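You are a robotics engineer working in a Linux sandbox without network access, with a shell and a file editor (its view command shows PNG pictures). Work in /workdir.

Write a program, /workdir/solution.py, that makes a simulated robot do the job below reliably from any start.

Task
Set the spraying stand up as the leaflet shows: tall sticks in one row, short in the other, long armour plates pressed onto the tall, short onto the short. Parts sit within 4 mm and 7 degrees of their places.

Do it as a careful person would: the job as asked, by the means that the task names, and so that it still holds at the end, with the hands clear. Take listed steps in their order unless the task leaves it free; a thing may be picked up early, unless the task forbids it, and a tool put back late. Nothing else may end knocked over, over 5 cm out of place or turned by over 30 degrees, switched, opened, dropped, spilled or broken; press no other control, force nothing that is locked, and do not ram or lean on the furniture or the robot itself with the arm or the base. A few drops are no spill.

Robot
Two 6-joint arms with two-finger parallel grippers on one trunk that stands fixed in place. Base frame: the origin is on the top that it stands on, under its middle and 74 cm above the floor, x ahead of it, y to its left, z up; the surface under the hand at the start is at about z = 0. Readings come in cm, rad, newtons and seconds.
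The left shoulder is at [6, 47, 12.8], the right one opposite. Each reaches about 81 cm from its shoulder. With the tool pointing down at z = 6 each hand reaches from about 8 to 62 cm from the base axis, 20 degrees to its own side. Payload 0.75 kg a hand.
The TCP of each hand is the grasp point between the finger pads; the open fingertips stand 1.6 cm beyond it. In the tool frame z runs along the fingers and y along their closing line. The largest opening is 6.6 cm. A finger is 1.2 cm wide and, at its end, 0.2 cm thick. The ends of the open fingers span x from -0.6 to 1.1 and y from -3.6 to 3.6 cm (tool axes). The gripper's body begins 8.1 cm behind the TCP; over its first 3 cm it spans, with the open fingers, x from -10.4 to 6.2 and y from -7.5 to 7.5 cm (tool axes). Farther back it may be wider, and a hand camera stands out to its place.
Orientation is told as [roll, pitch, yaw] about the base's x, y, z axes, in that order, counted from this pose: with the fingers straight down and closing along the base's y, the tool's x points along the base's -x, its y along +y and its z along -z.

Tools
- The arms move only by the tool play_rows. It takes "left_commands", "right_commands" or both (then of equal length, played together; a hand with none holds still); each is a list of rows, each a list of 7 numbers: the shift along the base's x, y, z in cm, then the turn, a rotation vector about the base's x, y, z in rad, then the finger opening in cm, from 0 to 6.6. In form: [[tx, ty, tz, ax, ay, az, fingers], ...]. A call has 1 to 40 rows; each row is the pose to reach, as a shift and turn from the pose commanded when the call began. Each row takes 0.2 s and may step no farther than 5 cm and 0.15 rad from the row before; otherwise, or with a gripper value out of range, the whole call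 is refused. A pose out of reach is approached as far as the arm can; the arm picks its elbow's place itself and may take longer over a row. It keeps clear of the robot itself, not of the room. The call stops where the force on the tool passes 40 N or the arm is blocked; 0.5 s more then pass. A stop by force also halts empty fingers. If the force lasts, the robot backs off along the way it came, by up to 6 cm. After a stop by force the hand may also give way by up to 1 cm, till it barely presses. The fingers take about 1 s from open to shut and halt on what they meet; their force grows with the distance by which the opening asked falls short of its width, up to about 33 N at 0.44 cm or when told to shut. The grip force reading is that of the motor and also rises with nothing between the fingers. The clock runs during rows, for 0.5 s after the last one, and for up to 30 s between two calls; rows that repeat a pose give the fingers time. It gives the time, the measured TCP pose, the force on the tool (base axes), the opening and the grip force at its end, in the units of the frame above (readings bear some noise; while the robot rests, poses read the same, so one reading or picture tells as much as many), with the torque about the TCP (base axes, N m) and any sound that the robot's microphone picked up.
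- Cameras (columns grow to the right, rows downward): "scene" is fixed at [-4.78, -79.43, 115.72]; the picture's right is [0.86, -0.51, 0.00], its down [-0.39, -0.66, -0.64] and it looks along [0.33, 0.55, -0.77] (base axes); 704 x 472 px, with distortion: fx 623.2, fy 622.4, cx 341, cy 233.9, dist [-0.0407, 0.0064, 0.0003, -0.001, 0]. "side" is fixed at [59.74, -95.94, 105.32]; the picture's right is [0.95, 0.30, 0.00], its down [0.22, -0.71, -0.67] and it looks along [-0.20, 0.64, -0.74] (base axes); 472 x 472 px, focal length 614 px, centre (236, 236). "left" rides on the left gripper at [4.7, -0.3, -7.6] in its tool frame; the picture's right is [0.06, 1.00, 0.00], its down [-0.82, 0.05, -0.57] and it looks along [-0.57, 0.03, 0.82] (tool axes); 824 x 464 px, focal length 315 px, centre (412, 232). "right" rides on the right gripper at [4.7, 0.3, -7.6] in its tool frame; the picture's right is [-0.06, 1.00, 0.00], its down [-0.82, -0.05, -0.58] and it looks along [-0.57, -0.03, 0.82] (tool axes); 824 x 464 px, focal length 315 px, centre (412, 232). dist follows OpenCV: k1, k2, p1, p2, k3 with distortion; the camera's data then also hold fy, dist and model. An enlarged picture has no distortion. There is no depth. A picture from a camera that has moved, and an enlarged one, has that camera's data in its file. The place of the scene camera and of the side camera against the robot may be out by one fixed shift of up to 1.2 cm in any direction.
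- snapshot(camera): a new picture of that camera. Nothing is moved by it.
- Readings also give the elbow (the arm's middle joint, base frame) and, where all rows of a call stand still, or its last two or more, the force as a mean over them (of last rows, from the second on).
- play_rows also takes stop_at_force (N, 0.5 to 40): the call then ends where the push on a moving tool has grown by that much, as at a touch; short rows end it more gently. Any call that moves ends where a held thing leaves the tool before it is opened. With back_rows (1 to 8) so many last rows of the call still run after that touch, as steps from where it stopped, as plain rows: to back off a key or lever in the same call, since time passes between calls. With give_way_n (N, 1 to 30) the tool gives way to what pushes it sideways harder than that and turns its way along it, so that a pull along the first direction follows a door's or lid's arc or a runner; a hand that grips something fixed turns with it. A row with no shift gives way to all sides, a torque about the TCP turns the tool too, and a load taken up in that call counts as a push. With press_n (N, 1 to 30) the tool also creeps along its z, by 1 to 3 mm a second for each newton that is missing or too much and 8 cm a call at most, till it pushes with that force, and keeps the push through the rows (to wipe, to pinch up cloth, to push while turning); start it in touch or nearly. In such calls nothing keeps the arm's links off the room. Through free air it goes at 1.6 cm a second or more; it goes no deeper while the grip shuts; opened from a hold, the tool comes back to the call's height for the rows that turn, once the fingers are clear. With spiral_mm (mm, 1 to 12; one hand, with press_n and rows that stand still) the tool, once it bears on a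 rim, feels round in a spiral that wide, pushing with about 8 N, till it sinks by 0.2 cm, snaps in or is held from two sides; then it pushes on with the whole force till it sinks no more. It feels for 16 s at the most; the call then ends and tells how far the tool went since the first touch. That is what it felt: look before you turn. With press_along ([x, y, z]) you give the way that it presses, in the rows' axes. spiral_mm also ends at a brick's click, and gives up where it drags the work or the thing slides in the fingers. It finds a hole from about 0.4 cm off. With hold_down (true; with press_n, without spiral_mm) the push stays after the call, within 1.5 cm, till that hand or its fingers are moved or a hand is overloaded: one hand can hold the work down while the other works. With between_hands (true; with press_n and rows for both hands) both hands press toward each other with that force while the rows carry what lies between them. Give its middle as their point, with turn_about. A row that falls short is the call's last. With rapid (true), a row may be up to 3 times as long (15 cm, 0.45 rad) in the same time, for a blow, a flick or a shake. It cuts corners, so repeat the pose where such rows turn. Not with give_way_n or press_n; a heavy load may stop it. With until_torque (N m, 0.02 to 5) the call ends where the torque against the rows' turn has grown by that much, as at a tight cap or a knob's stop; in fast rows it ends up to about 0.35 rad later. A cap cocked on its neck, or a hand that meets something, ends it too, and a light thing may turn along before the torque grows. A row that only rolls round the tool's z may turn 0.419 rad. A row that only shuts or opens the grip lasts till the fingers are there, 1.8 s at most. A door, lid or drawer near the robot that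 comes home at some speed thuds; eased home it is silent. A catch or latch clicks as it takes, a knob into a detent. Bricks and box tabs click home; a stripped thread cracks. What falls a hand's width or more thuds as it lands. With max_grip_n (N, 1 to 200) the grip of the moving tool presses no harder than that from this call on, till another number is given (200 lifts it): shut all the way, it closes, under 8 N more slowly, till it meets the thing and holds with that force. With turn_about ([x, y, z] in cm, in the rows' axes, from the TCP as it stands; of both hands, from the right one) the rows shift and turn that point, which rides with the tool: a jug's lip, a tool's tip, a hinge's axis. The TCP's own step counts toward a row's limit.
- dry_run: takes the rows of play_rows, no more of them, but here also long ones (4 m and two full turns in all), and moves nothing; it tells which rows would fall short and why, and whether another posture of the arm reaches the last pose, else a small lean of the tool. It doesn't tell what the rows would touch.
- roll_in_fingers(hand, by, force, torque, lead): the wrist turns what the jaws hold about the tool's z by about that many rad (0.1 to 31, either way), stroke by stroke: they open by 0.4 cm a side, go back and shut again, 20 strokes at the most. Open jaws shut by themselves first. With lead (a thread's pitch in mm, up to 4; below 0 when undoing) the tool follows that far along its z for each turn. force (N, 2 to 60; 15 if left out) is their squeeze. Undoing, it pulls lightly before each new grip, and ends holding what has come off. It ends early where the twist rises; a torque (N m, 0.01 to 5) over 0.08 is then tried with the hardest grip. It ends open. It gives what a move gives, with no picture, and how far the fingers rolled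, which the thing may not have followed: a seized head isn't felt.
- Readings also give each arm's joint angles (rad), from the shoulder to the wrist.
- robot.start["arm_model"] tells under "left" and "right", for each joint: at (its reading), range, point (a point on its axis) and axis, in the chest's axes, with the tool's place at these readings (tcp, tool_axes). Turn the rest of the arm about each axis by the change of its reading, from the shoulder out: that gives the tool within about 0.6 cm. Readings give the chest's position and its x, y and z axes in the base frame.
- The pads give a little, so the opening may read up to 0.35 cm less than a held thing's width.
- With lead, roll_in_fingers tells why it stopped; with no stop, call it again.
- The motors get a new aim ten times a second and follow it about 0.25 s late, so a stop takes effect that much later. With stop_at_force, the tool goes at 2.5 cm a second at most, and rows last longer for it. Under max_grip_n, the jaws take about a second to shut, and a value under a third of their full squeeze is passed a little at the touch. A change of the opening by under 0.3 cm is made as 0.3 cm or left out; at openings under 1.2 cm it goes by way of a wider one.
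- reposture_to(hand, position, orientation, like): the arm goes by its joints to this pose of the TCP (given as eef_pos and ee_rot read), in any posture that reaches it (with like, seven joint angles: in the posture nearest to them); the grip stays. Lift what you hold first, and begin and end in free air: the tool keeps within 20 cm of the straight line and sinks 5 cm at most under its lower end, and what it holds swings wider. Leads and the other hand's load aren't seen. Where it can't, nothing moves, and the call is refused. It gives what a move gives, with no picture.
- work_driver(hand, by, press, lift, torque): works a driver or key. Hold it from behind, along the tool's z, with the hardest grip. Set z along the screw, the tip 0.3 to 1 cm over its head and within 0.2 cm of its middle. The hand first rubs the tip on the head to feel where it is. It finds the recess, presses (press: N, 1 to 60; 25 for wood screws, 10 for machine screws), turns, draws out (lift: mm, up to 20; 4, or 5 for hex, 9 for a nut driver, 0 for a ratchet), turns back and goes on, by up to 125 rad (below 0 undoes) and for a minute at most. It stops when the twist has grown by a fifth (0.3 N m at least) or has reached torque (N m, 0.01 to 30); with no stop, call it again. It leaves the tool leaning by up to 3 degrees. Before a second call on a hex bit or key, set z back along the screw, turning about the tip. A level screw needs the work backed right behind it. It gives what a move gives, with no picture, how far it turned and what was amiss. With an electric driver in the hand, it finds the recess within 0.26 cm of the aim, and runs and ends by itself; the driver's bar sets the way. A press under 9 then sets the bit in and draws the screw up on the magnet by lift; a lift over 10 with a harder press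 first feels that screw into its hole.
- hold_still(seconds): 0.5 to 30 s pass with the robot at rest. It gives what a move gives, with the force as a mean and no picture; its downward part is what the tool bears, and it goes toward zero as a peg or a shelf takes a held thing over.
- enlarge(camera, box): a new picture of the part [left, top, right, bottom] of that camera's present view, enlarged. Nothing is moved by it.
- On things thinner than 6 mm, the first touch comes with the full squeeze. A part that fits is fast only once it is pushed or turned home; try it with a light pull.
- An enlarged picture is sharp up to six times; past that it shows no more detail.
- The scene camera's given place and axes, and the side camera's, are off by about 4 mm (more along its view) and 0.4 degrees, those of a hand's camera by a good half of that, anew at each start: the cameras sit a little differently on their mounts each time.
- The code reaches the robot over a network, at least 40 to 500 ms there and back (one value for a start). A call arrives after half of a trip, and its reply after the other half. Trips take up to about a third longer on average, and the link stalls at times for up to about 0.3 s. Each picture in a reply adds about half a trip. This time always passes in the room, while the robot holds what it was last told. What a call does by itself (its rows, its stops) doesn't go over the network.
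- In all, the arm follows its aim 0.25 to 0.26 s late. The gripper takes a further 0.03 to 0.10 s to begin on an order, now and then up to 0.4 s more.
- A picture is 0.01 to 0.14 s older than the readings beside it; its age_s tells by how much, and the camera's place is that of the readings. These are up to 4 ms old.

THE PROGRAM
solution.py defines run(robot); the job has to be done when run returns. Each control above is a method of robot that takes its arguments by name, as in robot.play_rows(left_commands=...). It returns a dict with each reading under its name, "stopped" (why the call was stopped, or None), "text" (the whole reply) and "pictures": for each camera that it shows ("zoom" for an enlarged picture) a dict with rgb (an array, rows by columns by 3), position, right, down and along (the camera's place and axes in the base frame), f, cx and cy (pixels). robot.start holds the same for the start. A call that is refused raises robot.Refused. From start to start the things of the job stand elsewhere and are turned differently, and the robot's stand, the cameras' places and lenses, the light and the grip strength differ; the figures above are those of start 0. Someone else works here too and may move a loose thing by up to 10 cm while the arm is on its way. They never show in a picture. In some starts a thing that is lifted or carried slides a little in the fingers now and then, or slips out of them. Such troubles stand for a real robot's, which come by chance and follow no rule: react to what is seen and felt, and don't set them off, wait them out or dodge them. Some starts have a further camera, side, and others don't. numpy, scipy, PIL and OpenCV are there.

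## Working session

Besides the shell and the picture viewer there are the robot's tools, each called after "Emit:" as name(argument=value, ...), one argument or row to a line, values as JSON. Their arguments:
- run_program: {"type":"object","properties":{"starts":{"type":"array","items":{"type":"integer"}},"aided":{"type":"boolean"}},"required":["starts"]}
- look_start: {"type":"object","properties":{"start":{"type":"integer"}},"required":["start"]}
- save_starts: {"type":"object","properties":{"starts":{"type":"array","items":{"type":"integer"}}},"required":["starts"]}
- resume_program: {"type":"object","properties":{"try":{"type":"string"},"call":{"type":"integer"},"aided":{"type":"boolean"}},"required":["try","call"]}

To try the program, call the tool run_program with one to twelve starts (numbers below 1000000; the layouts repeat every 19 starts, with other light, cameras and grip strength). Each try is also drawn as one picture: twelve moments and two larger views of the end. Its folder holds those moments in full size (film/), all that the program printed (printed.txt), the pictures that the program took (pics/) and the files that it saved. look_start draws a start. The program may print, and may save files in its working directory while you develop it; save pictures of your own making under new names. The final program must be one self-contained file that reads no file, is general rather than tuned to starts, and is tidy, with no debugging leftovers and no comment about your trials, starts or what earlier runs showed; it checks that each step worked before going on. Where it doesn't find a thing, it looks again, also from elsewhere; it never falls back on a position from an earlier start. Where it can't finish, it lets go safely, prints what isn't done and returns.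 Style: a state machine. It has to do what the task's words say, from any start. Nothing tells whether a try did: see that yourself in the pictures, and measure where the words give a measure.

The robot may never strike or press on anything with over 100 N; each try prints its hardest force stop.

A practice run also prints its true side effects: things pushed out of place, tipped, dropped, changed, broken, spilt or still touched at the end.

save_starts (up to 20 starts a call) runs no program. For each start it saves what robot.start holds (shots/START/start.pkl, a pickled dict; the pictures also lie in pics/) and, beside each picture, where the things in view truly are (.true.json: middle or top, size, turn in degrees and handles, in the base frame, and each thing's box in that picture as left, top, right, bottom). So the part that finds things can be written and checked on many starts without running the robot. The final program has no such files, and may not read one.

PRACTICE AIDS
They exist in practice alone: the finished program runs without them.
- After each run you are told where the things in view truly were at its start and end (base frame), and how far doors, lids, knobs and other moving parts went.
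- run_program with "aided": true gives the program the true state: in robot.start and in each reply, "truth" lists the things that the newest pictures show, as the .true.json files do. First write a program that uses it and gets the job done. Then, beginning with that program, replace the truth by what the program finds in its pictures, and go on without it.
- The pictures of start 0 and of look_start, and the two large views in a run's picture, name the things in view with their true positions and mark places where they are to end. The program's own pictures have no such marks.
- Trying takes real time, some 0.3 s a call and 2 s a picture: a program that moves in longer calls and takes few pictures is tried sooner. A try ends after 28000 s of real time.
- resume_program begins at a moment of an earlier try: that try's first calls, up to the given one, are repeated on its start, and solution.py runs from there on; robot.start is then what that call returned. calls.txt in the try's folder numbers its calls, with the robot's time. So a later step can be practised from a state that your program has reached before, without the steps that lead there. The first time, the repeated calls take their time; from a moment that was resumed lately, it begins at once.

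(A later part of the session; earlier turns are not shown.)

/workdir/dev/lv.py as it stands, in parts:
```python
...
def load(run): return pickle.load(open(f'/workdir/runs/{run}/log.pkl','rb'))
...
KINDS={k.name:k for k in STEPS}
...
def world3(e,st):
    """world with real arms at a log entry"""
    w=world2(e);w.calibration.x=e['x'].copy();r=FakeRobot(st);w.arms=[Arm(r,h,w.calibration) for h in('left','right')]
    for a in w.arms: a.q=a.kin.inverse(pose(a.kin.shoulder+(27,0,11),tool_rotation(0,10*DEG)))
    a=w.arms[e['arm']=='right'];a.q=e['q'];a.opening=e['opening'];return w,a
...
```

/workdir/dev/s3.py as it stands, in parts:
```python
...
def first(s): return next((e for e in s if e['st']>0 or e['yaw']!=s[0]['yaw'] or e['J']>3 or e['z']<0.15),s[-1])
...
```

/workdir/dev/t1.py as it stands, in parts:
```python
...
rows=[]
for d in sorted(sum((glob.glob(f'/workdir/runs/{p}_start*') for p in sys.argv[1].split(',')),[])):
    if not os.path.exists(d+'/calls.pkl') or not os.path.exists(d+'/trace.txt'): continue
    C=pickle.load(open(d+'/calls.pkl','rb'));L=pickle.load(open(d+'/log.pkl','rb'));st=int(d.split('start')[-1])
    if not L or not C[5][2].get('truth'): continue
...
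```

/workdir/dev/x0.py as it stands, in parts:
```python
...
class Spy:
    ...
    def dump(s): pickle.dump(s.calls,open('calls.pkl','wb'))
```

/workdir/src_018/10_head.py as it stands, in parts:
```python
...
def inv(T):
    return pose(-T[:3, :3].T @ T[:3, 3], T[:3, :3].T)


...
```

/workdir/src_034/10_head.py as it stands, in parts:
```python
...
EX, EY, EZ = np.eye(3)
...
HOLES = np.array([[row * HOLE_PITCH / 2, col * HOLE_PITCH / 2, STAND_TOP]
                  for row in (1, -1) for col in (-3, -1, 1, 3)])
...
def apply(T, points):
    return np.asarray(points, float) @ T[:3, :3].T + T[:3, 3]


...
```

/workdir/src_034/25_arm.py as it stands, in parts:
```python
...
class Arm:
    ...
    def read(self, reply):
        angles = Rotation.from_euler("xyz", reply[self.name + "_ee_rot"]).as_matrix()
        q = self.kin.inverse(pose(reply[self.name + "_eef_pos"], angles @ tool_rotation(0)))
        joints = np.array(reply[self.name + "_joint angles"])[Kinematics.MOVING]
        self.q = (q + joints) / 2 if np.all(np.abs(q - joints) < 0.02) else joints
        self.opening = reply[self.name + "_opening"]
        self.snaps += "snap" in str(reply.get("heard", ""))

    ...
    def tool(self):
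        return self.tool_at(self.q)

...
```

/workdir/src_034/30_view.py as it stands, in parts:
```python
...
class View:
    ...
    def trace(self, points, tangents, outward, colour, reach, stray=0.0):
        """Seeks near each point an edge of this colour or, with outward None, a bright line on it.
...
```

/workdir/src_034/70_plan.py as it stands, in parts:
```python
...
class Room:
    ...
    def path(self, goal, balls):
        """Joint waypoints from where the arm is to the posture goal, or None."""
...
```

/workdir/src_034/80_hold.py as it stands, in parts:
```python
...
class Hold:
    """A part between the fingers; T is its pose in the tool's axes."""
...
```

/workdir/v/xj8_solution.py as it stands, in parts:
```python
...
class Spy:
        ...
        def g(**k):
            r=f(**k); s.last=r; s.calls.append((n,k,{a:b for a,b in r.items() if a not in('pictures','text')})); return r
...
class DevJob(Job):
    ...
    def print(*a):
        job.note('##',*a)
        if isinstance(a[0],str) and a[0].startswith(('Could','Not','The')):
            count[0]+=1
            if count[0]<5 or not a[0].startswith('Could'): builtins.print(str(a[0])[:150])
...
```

```bash
cd /workdir/dev; cat > t4.py <<'E'
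from lv import *
import re,glob,collections
rows=[]
for d in sorted(sum((glob.glob(f'/workdir/runs/{p}_start*') for p in sys.argv[1].split(',')),[])):
    C=pickle.load(open(d+'/calls.pkl','rb'));L=pickle.load(open(d+'/log.pkl','rb'));S=L[-1]['stand']
    line=[];pf=True;used=set()
    def sticks(i):
        T=C[i][2].get('truth') or []
        return [t for t in T if 'stick' in t['name'] and abs(t['centre'][2]-5.75)<1.1 and abs(apply(inv(S),t['centre'])[0])<4 and abs(apply(inv(S),t['centre'])[1])<10]
    for m in re.finditer(r'(?m)^(\w+)>(\w+) call (\d+)-(\d+) look (\d+)',open(d+'/trace.txt').read()):
        st,a,b,lk=m[1],int(m[3]),int(m[4]),int(m[5])
        if st=='GRIP': pf=True
        if st not in('INSERT','TRY_ON','PRESS','RELEASE','TAP'): continue
        e=L[lk-1]
        if e['hold']: h=np.linalg.norm(apply(S,HOLES)[:,:2]-(e['tool']@e['hold'][1])[:2,3],axis=1).argmin()
        c=apply(S,HOLES[h])
        if st=='INSERT': used.discard(h)
        prev=sticks(a-1);J=0;gone=0
        for i in range(a,min(b,len(C))):
            cur=sticks(i)
            for t in prev:
                u=[u for u in cur if np.linalg.norm(np.subtract(u['centre'],t['centre']))<0.8]
                if np.linalg.norm((t['centre']-c)[:2])>1.5:
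                    if u: J=max(J,abs((u[0]['yaw']-t['yaw']+180)%360-180))
                    elif sum('stick' in x['name'] for x in C[i][2]['truth'])==8: gone+=1
            prev=cur
        jolt=J>3 or gone>0
        if st=='TRY_ON':
            there=any(np.linalg.norm((t['centre']-c)[:2])<1 for t in sticks(a-1));sf=h not in used
            if there: rows.append((st,pf,sf,jolt));used.add(h)
            line.append(f"{'*' if jolt else ''}{'!'*gone}{'P' if pf else ''}{'S' if sf else ''}{h}{'' if there else '-'}");pf=pf and not there
        else:
            rows.append((st,0,0,jolt))
            if jolt: line.append(f"[{st} {h} J{J:.0f}{'!'*gone} @{a}]")
    print(d[-3:],' '.join(line))
print(sorted(collections.Counter(rows).items()))
E
python3 t4.py 034; python3 t1.py 034; python3 - <<'E'
import pickle,numpy as np,collections
np.set_printoptions(precision=2,suppress=True,linewidth=200)
R=pickle.load(open('/workdir/v/t1.pkl','rb'))
for k in 'ts':
  for tilt in range(7):
    S=[r for r in R if r['kind']==k and r['tilt']==tilt]
    if S: print(k,tilt,len(S),'jolt',sum(r['J']>3 or r['Jown']>10 for r in S),'dz',dict(collections.Counter(r['dz'] for r in S)),'lat',np.percentile([np.linalg.norm(r['seq'][-1][0][:2]) for r in S],[10,50,90]),'h',np.percentile([r['seq'][-1][0][2] for r in S],[10,50,90]))
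E
```

```text
100 *!!PS0 S1 PS2- PS3- PS2- PS3- PS3 S2 P0 P3 PS7 S6 PS4 S5 7 P4 P5
101 PS0 S1 PS3 S2 P0 P3 PS6 S7 PS4 S5 6 P5 P4
102 PS0 S1 PS2 S3 0 P2 P3 PS4 S5 PS6 S7 P6 P4
103 PS0- PS1- PS2- PS3- PS1- PS0- [INSERT 4 J1! @460] *PS4- PS5- PS6- PS7- PS4- PS5-
104 PS3 S2 PS0 S1 P0 P3 PS4 S5 S6 *S7 P5 P4 P6
105 PS3 S2 PS0 S1 P0 P3 PS6 S7 PS4 S5 6 P5 P4
106 PS0 S1 P0 PS3 S2 P3 PS6 S7 PS4 S5 P6 P4
107 PS0 *!S2 S1- 0 PS3 S1 P2 P3 PS5 S6 S7 *PS4 6 P5 P4
108 PS3 S2 PS1 S0 P1 P3 PS5 S6 S7 PS4 6 P5 P4
109 PS0- PS1- PS0- PS3- *PS2- PS3- PS7- PS6- PS7- PS4- PS5- PS4-
110 PS0- PS1- PS2 PS3 PS0- PS1- PS7 PS4- PS5- PS6 PS5- PS4-
111 PS0 S1 S2 PS3 P1 P0 PS4 S5 S6 PS7 P5 P4
[(('INSERT', 0, 0, False), 102), (('INSERT', 0, 0, True), 1), (('PRESS', 0, 0, False), 99), (('RELEASE', 0, 0, False), 224), (('TRY_ON', False, False, False), 7), (('TRY_ON', False, True, False), 35), (('TRY_ON', False, True, True), 2), (('TRY_ON', True, False, False), 37), (('TRY_ON', True, True, False), 37), (('TRY_ON', True, True, True), 2)]
t 0 10 jolt 0 dz {0.0: 10} lat [0.05 0.07 0.12] h [-0.03  0.02  0.07]
t 1 18 jolt 0 dz {0.0: 18} lat [0.06 0.1  0.19] h [-0.02  0.03  0.08]
t 2 15 jolt 0 dz {0.0: 15} lat [0.16 0.2  0.28] h [-0.02  0.04  0.08]
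t 3 5 jolt 1 dz {0.0: 5} lat [0.23 0.27 0.38] h [0.02 0.06 0.08]
s 0 7 jolt 0 dz {0.0: 7} lat [0.01 0.03 0.06] h [-0.06 -0.01  0.03]
s 1 22 jolt 0 dz {0.0: 22} lat [0.03 0.08 0.12] h [-0.06 -0.02  0.03]
s 2 13 jolt 1 dz {0.0: 11, 0.1: 2} lat [0.07 0.1  0.15] h [-0.04  0.01  0.06]
s 3 3 jolt 0 dz {0.1: 1, 0.0: 2} lat [0.07 0.09 0.15] h [0.06 0.06 0.07]
```

```bash
cd /workdir/dev; cat > t5.py <<'E'
from lv import *
import re,glob,collections,os
rows=[]
for d in sorted(sum((glob.glob(f'/workdir/runs/{p}_start*') for p in sys.argv[1].split(',')),[])):
    if not os.path.exists(d+'/calls.pkl') or not os.path.exists(d+'/trace.txt'): continue
    C=pickle.load(open(d+'/calls.pkl','rb'));L=pickle.load(open(d+'/log.pkl','rb'));stn=int(d.split('start')[-1])
    if not L or not C[5][2].get('truth'): continue
    ev=[(m[1],m[2],int(m[3]),int(m[4]),int(m[5])) for m in re.finditer(r'(?m)^(\w+)>(\w+) call (\d+)-(\d+) look (\d+)',open(d+'/trace.txt').read())]
    if not any(e[0]=='INSERT' for e in ev): continue
    S0=L[min(len(L)-1,30)]['stand'];H=apply(S0,HOLES)
    D=[]
    for f,k,r in C[::10]:
        for t in r.get('truth') or []:
            if 'stick' in t['name'] and t['centre'][2] in(6.5,5.0) and t['tilt']==0:
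                x=np.array(t['centre'])[:2]-H[:,:2];x=x[np.linalg.norm(x,axis=1).argmin()]
                if np.linalg.norm(x)<2.3: D.append(x)
    if not D: continue
    H=H+np.r_[np.median(D,0),0]
    def sticks(i):
        out={}
        for t in C[i][2].get('truth') or []:
            if 'stick' in t['name'] and abs(t['centre'][2]-(6.5 if t['name'][0]=='t' else 5))<0.9:
                x=np.linalg.norm(np.array(t['centre'])[:2]-H[:,:2],axis=1)
                if x.min()<0.9: out[int(x.argmin())]=t
        return out
    pf=True;info={};line=[]
    for st,nx,a,b,lk in ev:
        if st=='GRIP': pf=True
        if st not in('INSERT','TRY_ON','PRESS','RELEASE','TAP'): continue
        e=L[lk-1];b=min(b,len(C))
        if e['hold']: h=int(np.linalg.norm(apply(e['stand'],HOLES)[:,:2]-(e['tool']@e['hold'][1])[:2,3],axis=1).argmin())
        elif st!='TAP': continue
        prev=sticks(a-1);first=prev;J=0;gone=0
        for i in range(a,b):
            cur=sticks(i)
            for k,t in prev.items():
                if k==h: continue
                if k in cur: J=max(J,abs((cur[k]['yaw']-t['yaw']+180)%360-180))
                elif sum('stick' in x['name'] for x in C[i][2]['truth'] or [])==8: gone+=1
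            prev=cur
        jolt=J>3 or gone>0
        if st=='INSERT' and nx=='RELEASE' and h in prev:
            w,arm=world3(e,stn);k=KINDS[e['hold'][0]];HT=e['hold'][1];arm.read(C[b-1][2]) if C[b-1][0]=='play_rows' else None
            pinch=apply(HT,apply(inv(HT),Hold.PADS[:3,3])*EZ)
            info[h]=dict(rtilt=prev[h]['tilt'],rdz=round(prev[h]['centre'][2]-(6.5 if k.name[0]=='t' else 5),1),lat=(apply(arm.tool,pinch)-apply(e['stand'],HOLES[h]))[:2],rarm=e['arm'],R=arm.tool[:3,:3],ryaw=prev[h]['yaw'],rF=C[b-1][2].get(e['arm']+'_force'),touched=0,shaken=0,rcall=b)
        if st in('TRY_ON','PRESS') and h in first and h in info and not(st=='PRESS' and any(x[0]=='TRY_ON' for x in ev)):
            rows.append(dict(info[h],run=d[-12:],h=h,pf=pf,jolt=jolt,gone=gone,J=J,yaw=first[h]['yaw'],tilt=first[h]['tilt'],c=np.array(first[h]['centre'])-H[h],a=a,arm=e['arm'],nb=len(first)-1,syaw=np.degrees(np.arctan2(e['stand'][1,0],e['stand'][0,0])),ftz=first[h].get('foot_top_z')))
            line.append(f"{'*' if jolt else ''}{'!'*gone}{'P' if pf else ''}{'' if info[h]['touched'] else 'S'}{h}")
            info[h]['touched']+=1;pf=False
        elif jolt: line.append(f"[{st} {h} J{J:.0f}{'!'*gone} @{a}]")
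        if jolt:
            for k in info:
                if k!=h: info[k]['shaken']+=1
    if len(sys.argv)>2 and sys.argv[2] in d: print(d[-3:],' '.join(line))
pickle.dump(rows,open('/workdir/v/t5.pkl','wb'))
E
python3 t5.py 016,018,019,024,028,029,030,031,032,033,034 034_; cat > t6.py <<'E'
import pickle,numpy as np,collections
np.set_printoptions(precision=2,suppress=True,linewidth=200)
A=pickle.load(open('/workdir/v/t5.pkl','rb'))
def tab(name,f,R):
    D=collections.defaultdict(lambda:[0,0])
    for r in R: k=f(r);D[k][0]+=r['jolt'];D[k][1]+=1
    print(name,' '.join(f'{k}:{a}/{b}' for k,(a,b) in sorted(D.items())))
tab('touched,pf',lambda r:(min(r['touched'],2),r['pf']),A)
R=[r for r in A if not r['touched']]
tab('run',lambda r:r['run'].split('_')[0][-3:],R)
tab('shaken',lambda r:min(r['shaken'],1),R)
R0=[r for r in R if not r['shaken']]
tab('rtilt',lambda r:r['rtilt'],R0);tab('rdz',lambda r:min(r['rdz'],.3),R0);tab('h',lambda r:r['h'],R0);tab('rarm',lambda r:(r['h']//4,r['rarm']),R0)
tab('latdir',lambda r:int(np.degrees(np.arctan2(r['lat'][1],r['lat'][0]))%360//45*45),R0);tab('lat',lambda r:round(float(min(np.linalg.norm(r['lat']),.35))//.07*.07,2),R0)
tab('tilt',lambda r:r['tilt'],R);tab('ftz',lambda r:str(r['ftz']),R);tab('dyaw',lambda r:int(np.clip((r['yaw']-r['ryaw']+180)%360-180,-3,3)),R0)
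for m in(30,45,90,360): tab(f'yaw%{m}',lambda r:int(r['yaw']%m//(m/15)*(m/15)),R)
E
python3 t6.py
```

```text
100 *!!PS0 S1 PS3 S2 P0 P3 PS7 S6 PS4 S5 7 P4 P5
101 PS0 S1 PS3 S2 P0 P3 PS6 S7 PS4 S5 6 P5 P4
102 PS0 S1 PS2 S3 0 P2 P3 PS4 S5 PS6 S7 P6 P4
103 PS0 S1 S2 PS3 P1 P0 PS4 S5 S6 PS7 P4 P5
104 PS3 S2 PS0 S1 P0 P3 PS4 S5 S6 *S7 P5 P4 P6
105 PS3 S2 PS0 S1 P0 P3 PS6 S7 PS4 S5 6 P5 P4
106 PS0 S1 P0 PS3 S2 P3 PS6 S7 PS4 S5 P6 P4
107 PS0 *!S2 0 PS3 S1 P2 P3 PS5 S6 S7 *PS4 6 P5 P4
108 PS3 S2 PS1 S0 P1 P3 PS5 S6 S7 PS4 6 P5 P4
109 PS0 S1 P0 PS3 *S2 P3 PS7 S6 P7 PS4 S5 P4
110 PS0 S1 S2 PS3 P0 P1 PS7 PS4 S5 S6 P5 P4
111 PS0 S1 S2 PS3 P1 P0 PS4 S5 S6 PS7 P5 P4
touched,pf (0, False):3/122 (0, True):41/584 (1, False):0/53 (1, True):0/107 (2, False):0/471 (2, True):0/7
run 016:2/38 018:4/90 019:3/31 024:1/39 028:4/89 029:6/52 030:10/87 031:7/86 032:1/24 033:1/74 034:5/96
shaken 0:38/642 1:6/64
rtilt 0:1/81 1:12/199 2:12/200 3:13/153 4:0/7 6:0/1 178:0/1
rdz 0.0:25/525 0.1:8/67 0.2:1/16 0.3:4/34
h 0:8/95 1:8/97 2:8/97 3:3/89 4:3/66 5:1/65 6:4/71 7:3/62
rarm (0, 'left'):24/354 (0, 'right'):3/24 (1, 'left'):0/4 (1, 'right'):11/260
latdir 0:1/42 45:2/81 90:9/137 135:8/108 180:12/166 225:3/56 270:2/21 315:1/31
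lat 0.0:4/110 0.07:11/210 0.14:9/162 0.21:5/99 0.28:9/61
tilt 0:44/701 1:0/1 2:0/1 6:0/1 7:0/1 180:0/1
ftz [1.5, 11.4]:28/413 [1.5, 11.6]:0/1 [1.5, 8.4]:16/289 [1.5, 8.5]:0/2 [2.3, 9.2]:0/1
dyaw -3:0/22 -2:2/3 -1:3/32 0:27/501 1:5/49 2:0/5 3:1/30
yaw%30 0:8/185 2:6/49 4:1/14 6:1/13 8:0/13 10:0/9 12:5/34 14:3/177 16:6/97 18:1/16 20:2/12 22:1/17 24:0/8 26:2/10 28:8/52
yaw%45 0:2/109 3:1/13 6:1/17 9:0/9 12:4/30 15:12/189 18:1/19 21:1/15 24:1/11 27:7/64 30:6/155 33:1/15 36:1/14 39:1/7 42:5/39
yaw%90 0:3/70 6:1/10 12:5/78 18:2/13 24:3/15 30:3/44 36:0/8 42:1/60 48:0/15 54:2/26 60:9/134 66:0/17 72:8/170 78:2/17 84:5/29
yaw%360 0:0/1 24:0/2 48:1/6 72:1/7 96:0/5 120:0/5 144:2/21 168:6/48 192:9/107 216:2/73 240:14/289 264:5/79 288:2/22 312:1/34 336:1/7
```

```bash
cd /workdir/dev; cat >> t6.py <<'E'
print('-----')
tab('y%15',lambda r:int(r['yaw']%15),R)
tab('y%30',lambda r:int(r['yaw']%30),R)
y=np.radians([r['yaw'] for r in R]);j=np.array([r['jolt'] for r in R],float);e=j-j.mean()
out=[]
for n in range(1,121):
    X=np.c_[np.cos(n*y),np.sin(n*y)];X-=X.mean(0);g=X.T@e;out.append((float(g@np.linalg.solve(X.T@X,g)/e.var()),n))
print([(round(a,1),n) for a,n in sorted(out)[::-1][:8]])
print(sorted((int(r['yaw']),r['h']) for r in R if r['jolt']))
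tab('syaw',lambda r:round(r['syaw']),R)
E
python3 t6.py | sed -n '/-----/,$p'
```

```text
-----
y%15 0:4/228 1:10/172 2:6/53 3:1/19 4:1/17 5:1/11 6:2/15 7:0/10 8:1/21 9:0/9 10:0/8 11:2/10 12:1/16 13:6/29 14:9/88
y%30 0:4/94 1:4/91 2:6/37 3:0/12 4:1/8 5:0/6 6:1/8 7:0/5 8:0/9 9:0/4 10:0/5 11:0/4 12:1/12 13:4/22 14:3/43 15:0/134 16:6/81 17:0/16 18:1/7 19:0/9 20:1/5 21:1/7 22:0/5 23:1/12 24:0/5 25:0/3 26:2/6 27:0/4 28:2/7 29:6/45
[(16.0, 96), (12.9, 97), (11.6, 120), (11.3, 98), (11.1, 48), (10.8, 72), (10.4, 49), (6.6, 70)]
[(-179, 1), (-174, 4), (-168, 2), (-166, 2), (-164, 0), (-159, 7), (-154, 0), (-151, 0), (-151, 1), (-149, 1), (-148, 7), (-137, 1), (-121, 3), (-120, 1), (-120, 1), (-120, 2), (-119, 6), (-118, 2), (-118, 5), (-118, 6), (-118, 6), (-107, 2), (-107, 3), (-106, 1), (-104, 4), (-104, 4), (-97, 6), (-91, 2), (-90, 2), (-86, 4), (-74, 2), (-74, 2), (-70, 7), (-58, 7), (-29, 7), (-4, 7), (58, 3), (73, 1), (164, 0), (166, 0), (168, 6), (178, 0), (179, 0), (179, 0)]
syaw -1:8/103 0:32/541 1:4/62
```

```bash
cd /workdir/runs; for d in 020_* 021_* 022_* 023_* 025_* 026_* 027_*; do echo "== $d $(head -c 300 $d/calls.txt | head -2 | cut -c1-150)"; grep -c . $d/calls.txt; head -c 900 $d/printed.txt; done
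```

```text
== 020_start42 1 4.8 s play_rows
2 8.3 s play_rows
323
fine 0.4/1 | 0.2/2 | 0.1/2 | 0.1/5 | 0.1/4 | 0.1/7 | 0.1/12 | 0.1/10 | 0.1/12 | 0.1/13 | 0.1/14 | 0.1/15 | 0.1/17
(0, 0) 0.4/-3 0.4/2 0.1/12 0.0/19
(0, 0) 0.7/-2 0.6/2 0.1/15 0.1/15
(0.2, 0) 0.8/-2 0.6/3 0.1/14 0.0/18
(-0.2, 0) 0.4/-3 0.1/4 0.1/12 0.1/18
(0, 0.2) 0.8/-3 0.6/2 0.1/15 0.0/18
(0, -0.2) 0.4/-3 0.1/1 0.1/12 0.1/17
(0, 0) 0.8/-3 0.5/0 0.1/15 0.0/17
(0, 0) 0.6/-2 0.4/0 0.1/11 0.0/18
[([44.2, -13.1, 6.4], 1), ([44.2, -7.7, 6.5], 0), ([44.1, -2.2, 6.5], 0), ([44.1, 3.2, 6.5], 0)]
== 021_start42 1 4.8 s play_rows
2 8.3 s play_rows
281
530.8 [44.2, -13.47, 12.68] [4.5, 2.6, 13.4] 0.0 
532.0 [44.2, -13.45, 12.66] [2.9, 2.2, 17.4] 0.0 
533.2 [44.15, -13.51, 12.56] [-2.4, -1.5, 15.7] 0.0 snap
== 022_start42 1 4.8 s play_rows
2 8.3 s play_rows
388
Traceback (most recent call last):
  File "solution.py", line 17, in run
    if go(0,-0.55,-0.55,side=side) or go(0,0.7,0.7,side=side): break
       ~~^^^^^^^^^^^^^^^^^^^^^^^^^
  File "solution.py", line 10, in go
    r=robot.play_rows(right_commands=[list(p-cur[0])+[0.0] for p in P]);cur[0]=P[-1]
Refused: row 1 steps farther than a row can; nothing moved
== 023_start42 1 4.8 s play_rows
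2 8.3 s play_rows
694
149 116 1394.336548089981 [([44.4, -12.9, 6.5], 1), ([44.3, -7.6, 6.5], 0), ([44.2, 3.2, 6.5], 0), ([44.2, -2.2, 6.5], 0)]
== 025_start42 1 4.8 s play_rows
2 8.3 s play_rows
280
[([44.2, -13.1, 6.4], 176.0), ([44.2, -7.6, 6.5], -150.0), ([52.7, 3.7, 1.2], -20.0), ([39.4, -6.0, 3.8], 148.0)] [44.22, -13.55, 12.64]
== 026_start29 1 4.8 s play_rows
2 8.5 s play_rows
292
start 591.2 [43.93, -2.47, 12.87] 1.73 [44.1, -2.4, 11.5] 5 6.5/1/-154 6.4/0/65 6.5/0/-97 6.5/2/-114 
still 592.1 [43.95, -2.49, 12.9] 1.73 [44.1, -2.4, 11.6] 5 6.5/3/-22 6.7/4/-130 6.5/2/-116 6.5/2/-112 
still 593.7 [44.02, -2.57, 12.94] 1.73 [44.2, -2.5, 11.6] 5 6.5/2/60 6.5/1/-21 6.5/2/-144 6.5/1/-115 
still 594.6 [44.01, -2.58, 12.94] 1.73 [44.2, -2.5, 11.6] 5 6.5/0/58 6.5/0/-18 6.5/0/-142 6.5/1/-116 
still 595.6 [44.0, -2.58, 12.96] 1.73 [44.2, -2.5, 11.6] 5 6.5/0/58 6.5/0/-18 6.5/0/-142 6.5/1/-116 
still 596.5 [44.0, -2.58, 12.97] 1.73 [44.2, -2.5, 11.6] 5 6.5/0/58 6.5/0/-18 6.5/0/-142 6.5/1/-116 
down 597.4 [43.96, -2.61, 12.85] 1.73 [44.1, -2.5, 11.5] 4 6.5/0/58 6.5/0/-18 6.5/0/-142 6.5/1/-116 
down 598.4 [43.96, -2.63, 12.79] 1.73 [44.1, -2.5, 11.4] 5 6.5/0/58 6.5/0/-18 6.5/0/-142 6.5/1/-114 
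down 599.3 [43.96, -2.64, 12.8] 1.73 [44.1, -2.5, 11.5] 5 6.5/0/58 6.5/0/-18 6.5/0/-142== 027_start42 1 4.8 s play_rows
2 8.3 s play_rows
282
start 530.8 [44.15, -13.56, 12.66] [2.5, 0.8, 13.4] [44.1, -13.2, 11.3] 2 6.5/1/177 6.5/0/137 6.5/0/-7 6.5/0/18 
push 531.6 [44.22, -13.54, 12.46] [0.4, -0.9, 26.2] [44.2, -13.2, 11.1] 2 6.4/1/176 6.5/0/-104 13.6/74/146 6.5/2/121 snap
still 532.4 [44.2, -13.54, 12.33] [0.0, -0.5, 24.6] [44.2, -13.2, 11.1] 2 6.4/1/177 6.8/5/-127 1.4/90/118 6.5/3/178 
still 533.2 [44.19, -13.54, 12.18] [0.4, -0.7, 22.2] [44.2, -13.2, 11.2] 1 6.4/1/177 3.8/90/-154 1.4/90/118 6.5/1/-22 
```

```bash
cd /workdir/dev; python3 - <<'E'
import re
s=open('t5.py').read()
s=s.replace("touched=0,shaken=0,","touched=0,shaken=0,fyaw=min([t for t in C[a-1][2]['truth'] if 'stick' in t['name']] or [dict(yaw=np.nan,centre=0)],key=lambda t:np.linalg.norm((t['centre']-H[h])[:2]))['yaw'],")
s=s.replace("ftz=first[h]","plate=[(lambda t:(np.array(t['centre'])-np.array(first[h]['centre']),t['tilt'],t['yaw']))(min([t for t in C[i][2]['truth'] if 'plate' in t['name']] or [dict(centre=[0,0,0],tilt=0,yaw=0)],key=lambda t:np.linalg.norm(t['centre']-H[h]-7*EZ))) for i in range(a-1,min(a+4,b))],ftz=first[h]")
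open('t5.py','w').write(s)
E
python3 t5.py 016,018,019,024,028,029,030,031,032,033,034; head -8 t6.py > t7.py; cat >> t7.py <<'E'
R=[r for r in A if not r['touched']];R0=[r for r in R if not r['shaken']]
dev=lambda y:int(abs((y+7.5)%15-7.5))
tab('free dev',lambda r:min(dev(r['fyaw']),4),R0);tab('touch dev',lambda r:min(dev(r['yaw']),4),R0);tab('change',lambda r:int(min(abs((r['yaw']-r['fyaw']+180)%360-180),4)),R0)
tab('rel plate yaw',lambda r:min(dev(r['yaw']-r['plate'][0][2]),4),R0)
tab('plate tilt',lambda r:min(r['plate'][0][1],5),R);tab('plate lat',lambda r:round(float(min(np.linalg.norm(r['plate'][1][0][:2]),.4)),1),R)
tab('stick c',lambda r:tuple(np.clip(np.round(r['c'][:2]*10),-1,1).astype(int).tolist()),R)
E
python3 t7.py
```

```text
touched,pf (0, False):3/122 (0, True):41/584 (1, False):0/53 (1, True):0/107 (2, False):0/471 (2, True):0/7
free dev 0:15/374 1:21/225 2:1/20 3:0/10 4:1/13
touch dev 0:4/224 1:19/249 2:12/77 3:0/30 4:3/62
change 0:12/317 1:20/206 2:4/42 3:0/18 4:2/59
rel plate yaw 0:6/226 1:19/249 2:10/73 3:0/33 4:3/61
plate tilt 0:8/131 1:21/386 2:12/146 3:1/29 4:2/6 5:0/8
plate lat 0.0:12/82 0.1:24/378 0.2:4/156 0.3:2/58 0.4:2/32
stick c (-1, -1):1/38 (-1, 0):2/48 (-1, 1):2/15 (0, -1):7/97 (0, 0):16/212 (0, 1):3/86 (1, -1):2/35 (1, 0):6/95 (1, 1):5/80
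```

```bash
cd /workdir/dev; python3 - <<'E'
s=open('t5.py').read()
s=s.replace("first=prev;J=0;gone=0","first=prev;J=0;gone=0;JJ=collections.Counter()")
s=s.replace("if k in cur: J=max(J,abs((cur[k]['yaw']-t['yaw']+180)%360-180))","if k in cur: JJ[k]=max(JJ[k],abs((cur[k]['yaw']-t['yaw']+180)%360-180));J=max(J,JJ[k])")
s=s.replace("==8: gone+=1","==8: gone+=1;JJ[k]=999")
s=s.replace("        elif st!='TAP': continue\n","        elif st not in('TAP','RELEASE'): continue\n")
s=s.replace("        jolt=J>3 or gone>0\n","""        jolt=J>3 or gone>0
        if jolt and len(sys.argv)>3:
            pl=[np.array(t['centre']) for t in C[a-1][2]['truth'] if 'plate' in t['name'] and t['centre'][2]>8]
            print(d[-12:].replace('_start',' '),st[:3],h,' '.join(('p' if any(np.linalg.norm((p-H[k])[:2])<1 for p in pl) else 'T' if info.get(k,{}).get('touched') else 'f')+str(int(JJ[k])) for k in sorted(first) if k!=h))
""")
open('t5.py','w').write(s)
E
python3 t5.py 024,028,029,030,031,032,033,034 xx v | awk '{printf "%s; ", $0} END{print ""}'
```

```text
/024 29 PRE 1 f46 p3 f171; /028 52 PRE 6 p26 p4 p1 p10 f163 f999 f90; /028 54 REL 6 p10 p1 p0 p0 f999; /028 56 PRE 7 p8 p14 p7 p4 f17 p13 p2; /028 59 PRE 4 p1 p1 p2 p6 f57 p4 f98; /028 59 PRE 7 p1 p8 p1 p0 p7 f38 p2; /028 62 REL 6 p1 p0 p0 p0 f11; /029 64 PRE 1 f112 f25 f999; /029 66 REL 1 f999 f999 f53; /029 66 REL 2 f70 f92; /029 67 PRE 0 p9 p2 f55; /029 67 REL 7 p1 p0 p0 p6; /029 67 REL 7 p0 p0 p3 p23; /029 67 REL 6 p1 p1 p1 p2 f62; /029 67 REL 5 p28 p0 p1 p0 f55 f140; /029 67 PRE 7 p1 p6 p1 f13 f999 f999; /029 68 PRE 0 p2 f4 f7; /029 68 REL 6 p1 p2 p0 p1 f999 f95; /029 68 REL 5 p6 p11 p11 p21 f999 f999; /029 68 REL 7 p0 p0 p1 p0 f58; /029 70 REL 1 f999; /029 70 REL 6 p1 p4 p11 f31; /029 70 REL 6 p3 p11 p3 f57; /029 71 REL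 5 p8 p8 p1 p1 f100; /029 72 REL 2 f999 f118; /029 72 PRE 3 f999 f151 f999; /029 73 PRE 3 f999 f999 f96; /029 74 REL 1 f8; /029 74 REL 2 f91 f128; /029 75 REL 5 p0 p7 p0 p4 f6 f1; /029 75 REL 5 p0 p0 p0 p0 f14 f4; /029 75 REL 4 p2 p0 p1 p1 f30 f999; /030 77 PRE 0 f30 p1 p1; /030 77 PRE 7 p15 p0 p4 p6 f80 f96 f29; /030 78 REL 6 p0 p0 p0 p0 f4; /030 79 PRE 2 f17 f8 f10; /030 80 PRE 1 p5 f85 f56; /030 80 PRE 2 p4 p5 f17; /030 82 PRE 1 f38 f999 f43; /030 84 PRE 6 p16 p5 p4 p41 f113 f114 f163; /030 84 PRE 4 p2 p3 p3 p4 f45 p3 p2; /030 86 PRE 6 p10 p7 p19 p6 f106 f135 p18; /030 87 PRE 0 p11 f46 f53; /031 91 PRE 4 p1 p6 p7 p3 p1 p1 p1; /031 92 PRE 2 f126 f65 p19; /031 93 PRE 0 p1 p1 p4; /031 94 PRE 2 p3 p3 f84; /031 95 PRE 2 f999 f31 p8; /031 95 REL 5 p1 p0 p11 p6 f999 f123; /031 96 PRE 2 f0 f0 p4; /031 99 PRE 1 p1 f52 f999; /032 89 PRE 1 f999 f999 f149; /033 76 REL 6 f999 f999 f999 f999 f53; /033 79 REL 5 f80 f999 f130 f999 f999 f98; /033 80 PRE 0 f999 f83 f999 f999 f999 f999 f999; /033 82 REL 2 f118 f49; /033 84 REL 5 f999 f999 f28 f999 f999 f150; /033 89 REL 5 f999 f999 f999 f44 f86 f48; /033 96 REL 6 f999 f102 f999 f999 f36; 034 100 TRY 0 f110 f999 f999; 034 104 TRY 7 p1 p1 p1 p0 T23 T10 T7; 034 107 TRY 2 T34 f999 f38; 034 107 TRY 4 p1 p1 p1 p1 T1 T4 p1; 034 109 TRY 2 p0 p4 T2; 
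```

```bash
cd /workdir && ls && ls dev && wc -l src/*.py && diff -r src src_034 && echo same
```

```text
__pycache__
dev
pics
runs
shots
solution.py
src
src_016
src_018
src_019
src_028
src_029
src_030
src_031
src_034
start0
v
a1.py
a10.py
a11.py
a12.py
a13.py
a14.py
a15.py
a16.py
a17.py
a18.py
a19.py
a2.py
a20.py
a21.py
a22.py
a3.py
a4.py
a5.py
a6.py
a7.py
a8.py
a9.py
b1.py
b2.py
b3.py
b4.py
b5.py
b6.py
b7.py
base.py
build.sh
c1.py
c10.py
c11.py
c12.py
c13.py
c2.py
c3.py
c4.py
c5.py
c6.py
c7.py
c8.py
c9.py
d1.py
d2.py
d3.py
d4.py
d5.py
d6.py
d7.py
dbg.py
e1.py
e2.py
e3.py
e4.py
e5.py
ed.py
ed1.py
f1.py
f2.py
f3.py
f4.py
f5.py
f6.py
f7.py
fault.py
fault2.py
g1.py
g2.py
g3.py
g4.py
g5.py
g6.py
g7.py
g8.py
g9.py
h1.py
h2.py
i1.py
j1.py
j2.py
k1.py
k10.py
k11.py
k2.py
k3.py
k4.py
k5.py
k6.py
k7.py
k8.py
k9.py
lib.py
lv.py
m1.py
m2.py
mkj.py
n1.py
n2.py
n3.py
n4.py
n5.py
n6.py
n6b.py
n7.py
n8.py
p30.py
p31.py
p32.py
p33.py
p34.py
p35.py
p36.py
p37.py
p38.py
p39.py
p40.py
p41.py
q1.py
q2.py
q3.py
q4.py
q5.py
q6.py
r1.py
r2.py
r3.py
r4.py
r5.py
r6.py
r7.py
s1.py
s2.py
s3.py
s4.py
s5.py
s6.py
s7.py
s8.py
stop.py
t1.py
t2.py
t3.py
t4.py
t5.py
t6.py
t7.py
unused.py
ut.py
x0.py
x1.py
x1r.py
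x2r.py
x3r.py
x_self.py
xj1.py
xj2.py
xj3.py
xj4.py
xj5.py
xj6.py
xj7.py
xj8.py
zz.py
   138 src/10_head.py
   116 src/20_kin.py
   219 src/25_arm.py
   229 src/30_view.py
   198 src/40_locate.py
   420 src/50_things.py
   356 src/60_world.py
   311 src/70_plan.py
    99 src/80_hold.py
   512 src/90_job.py
  2598 total
same
```

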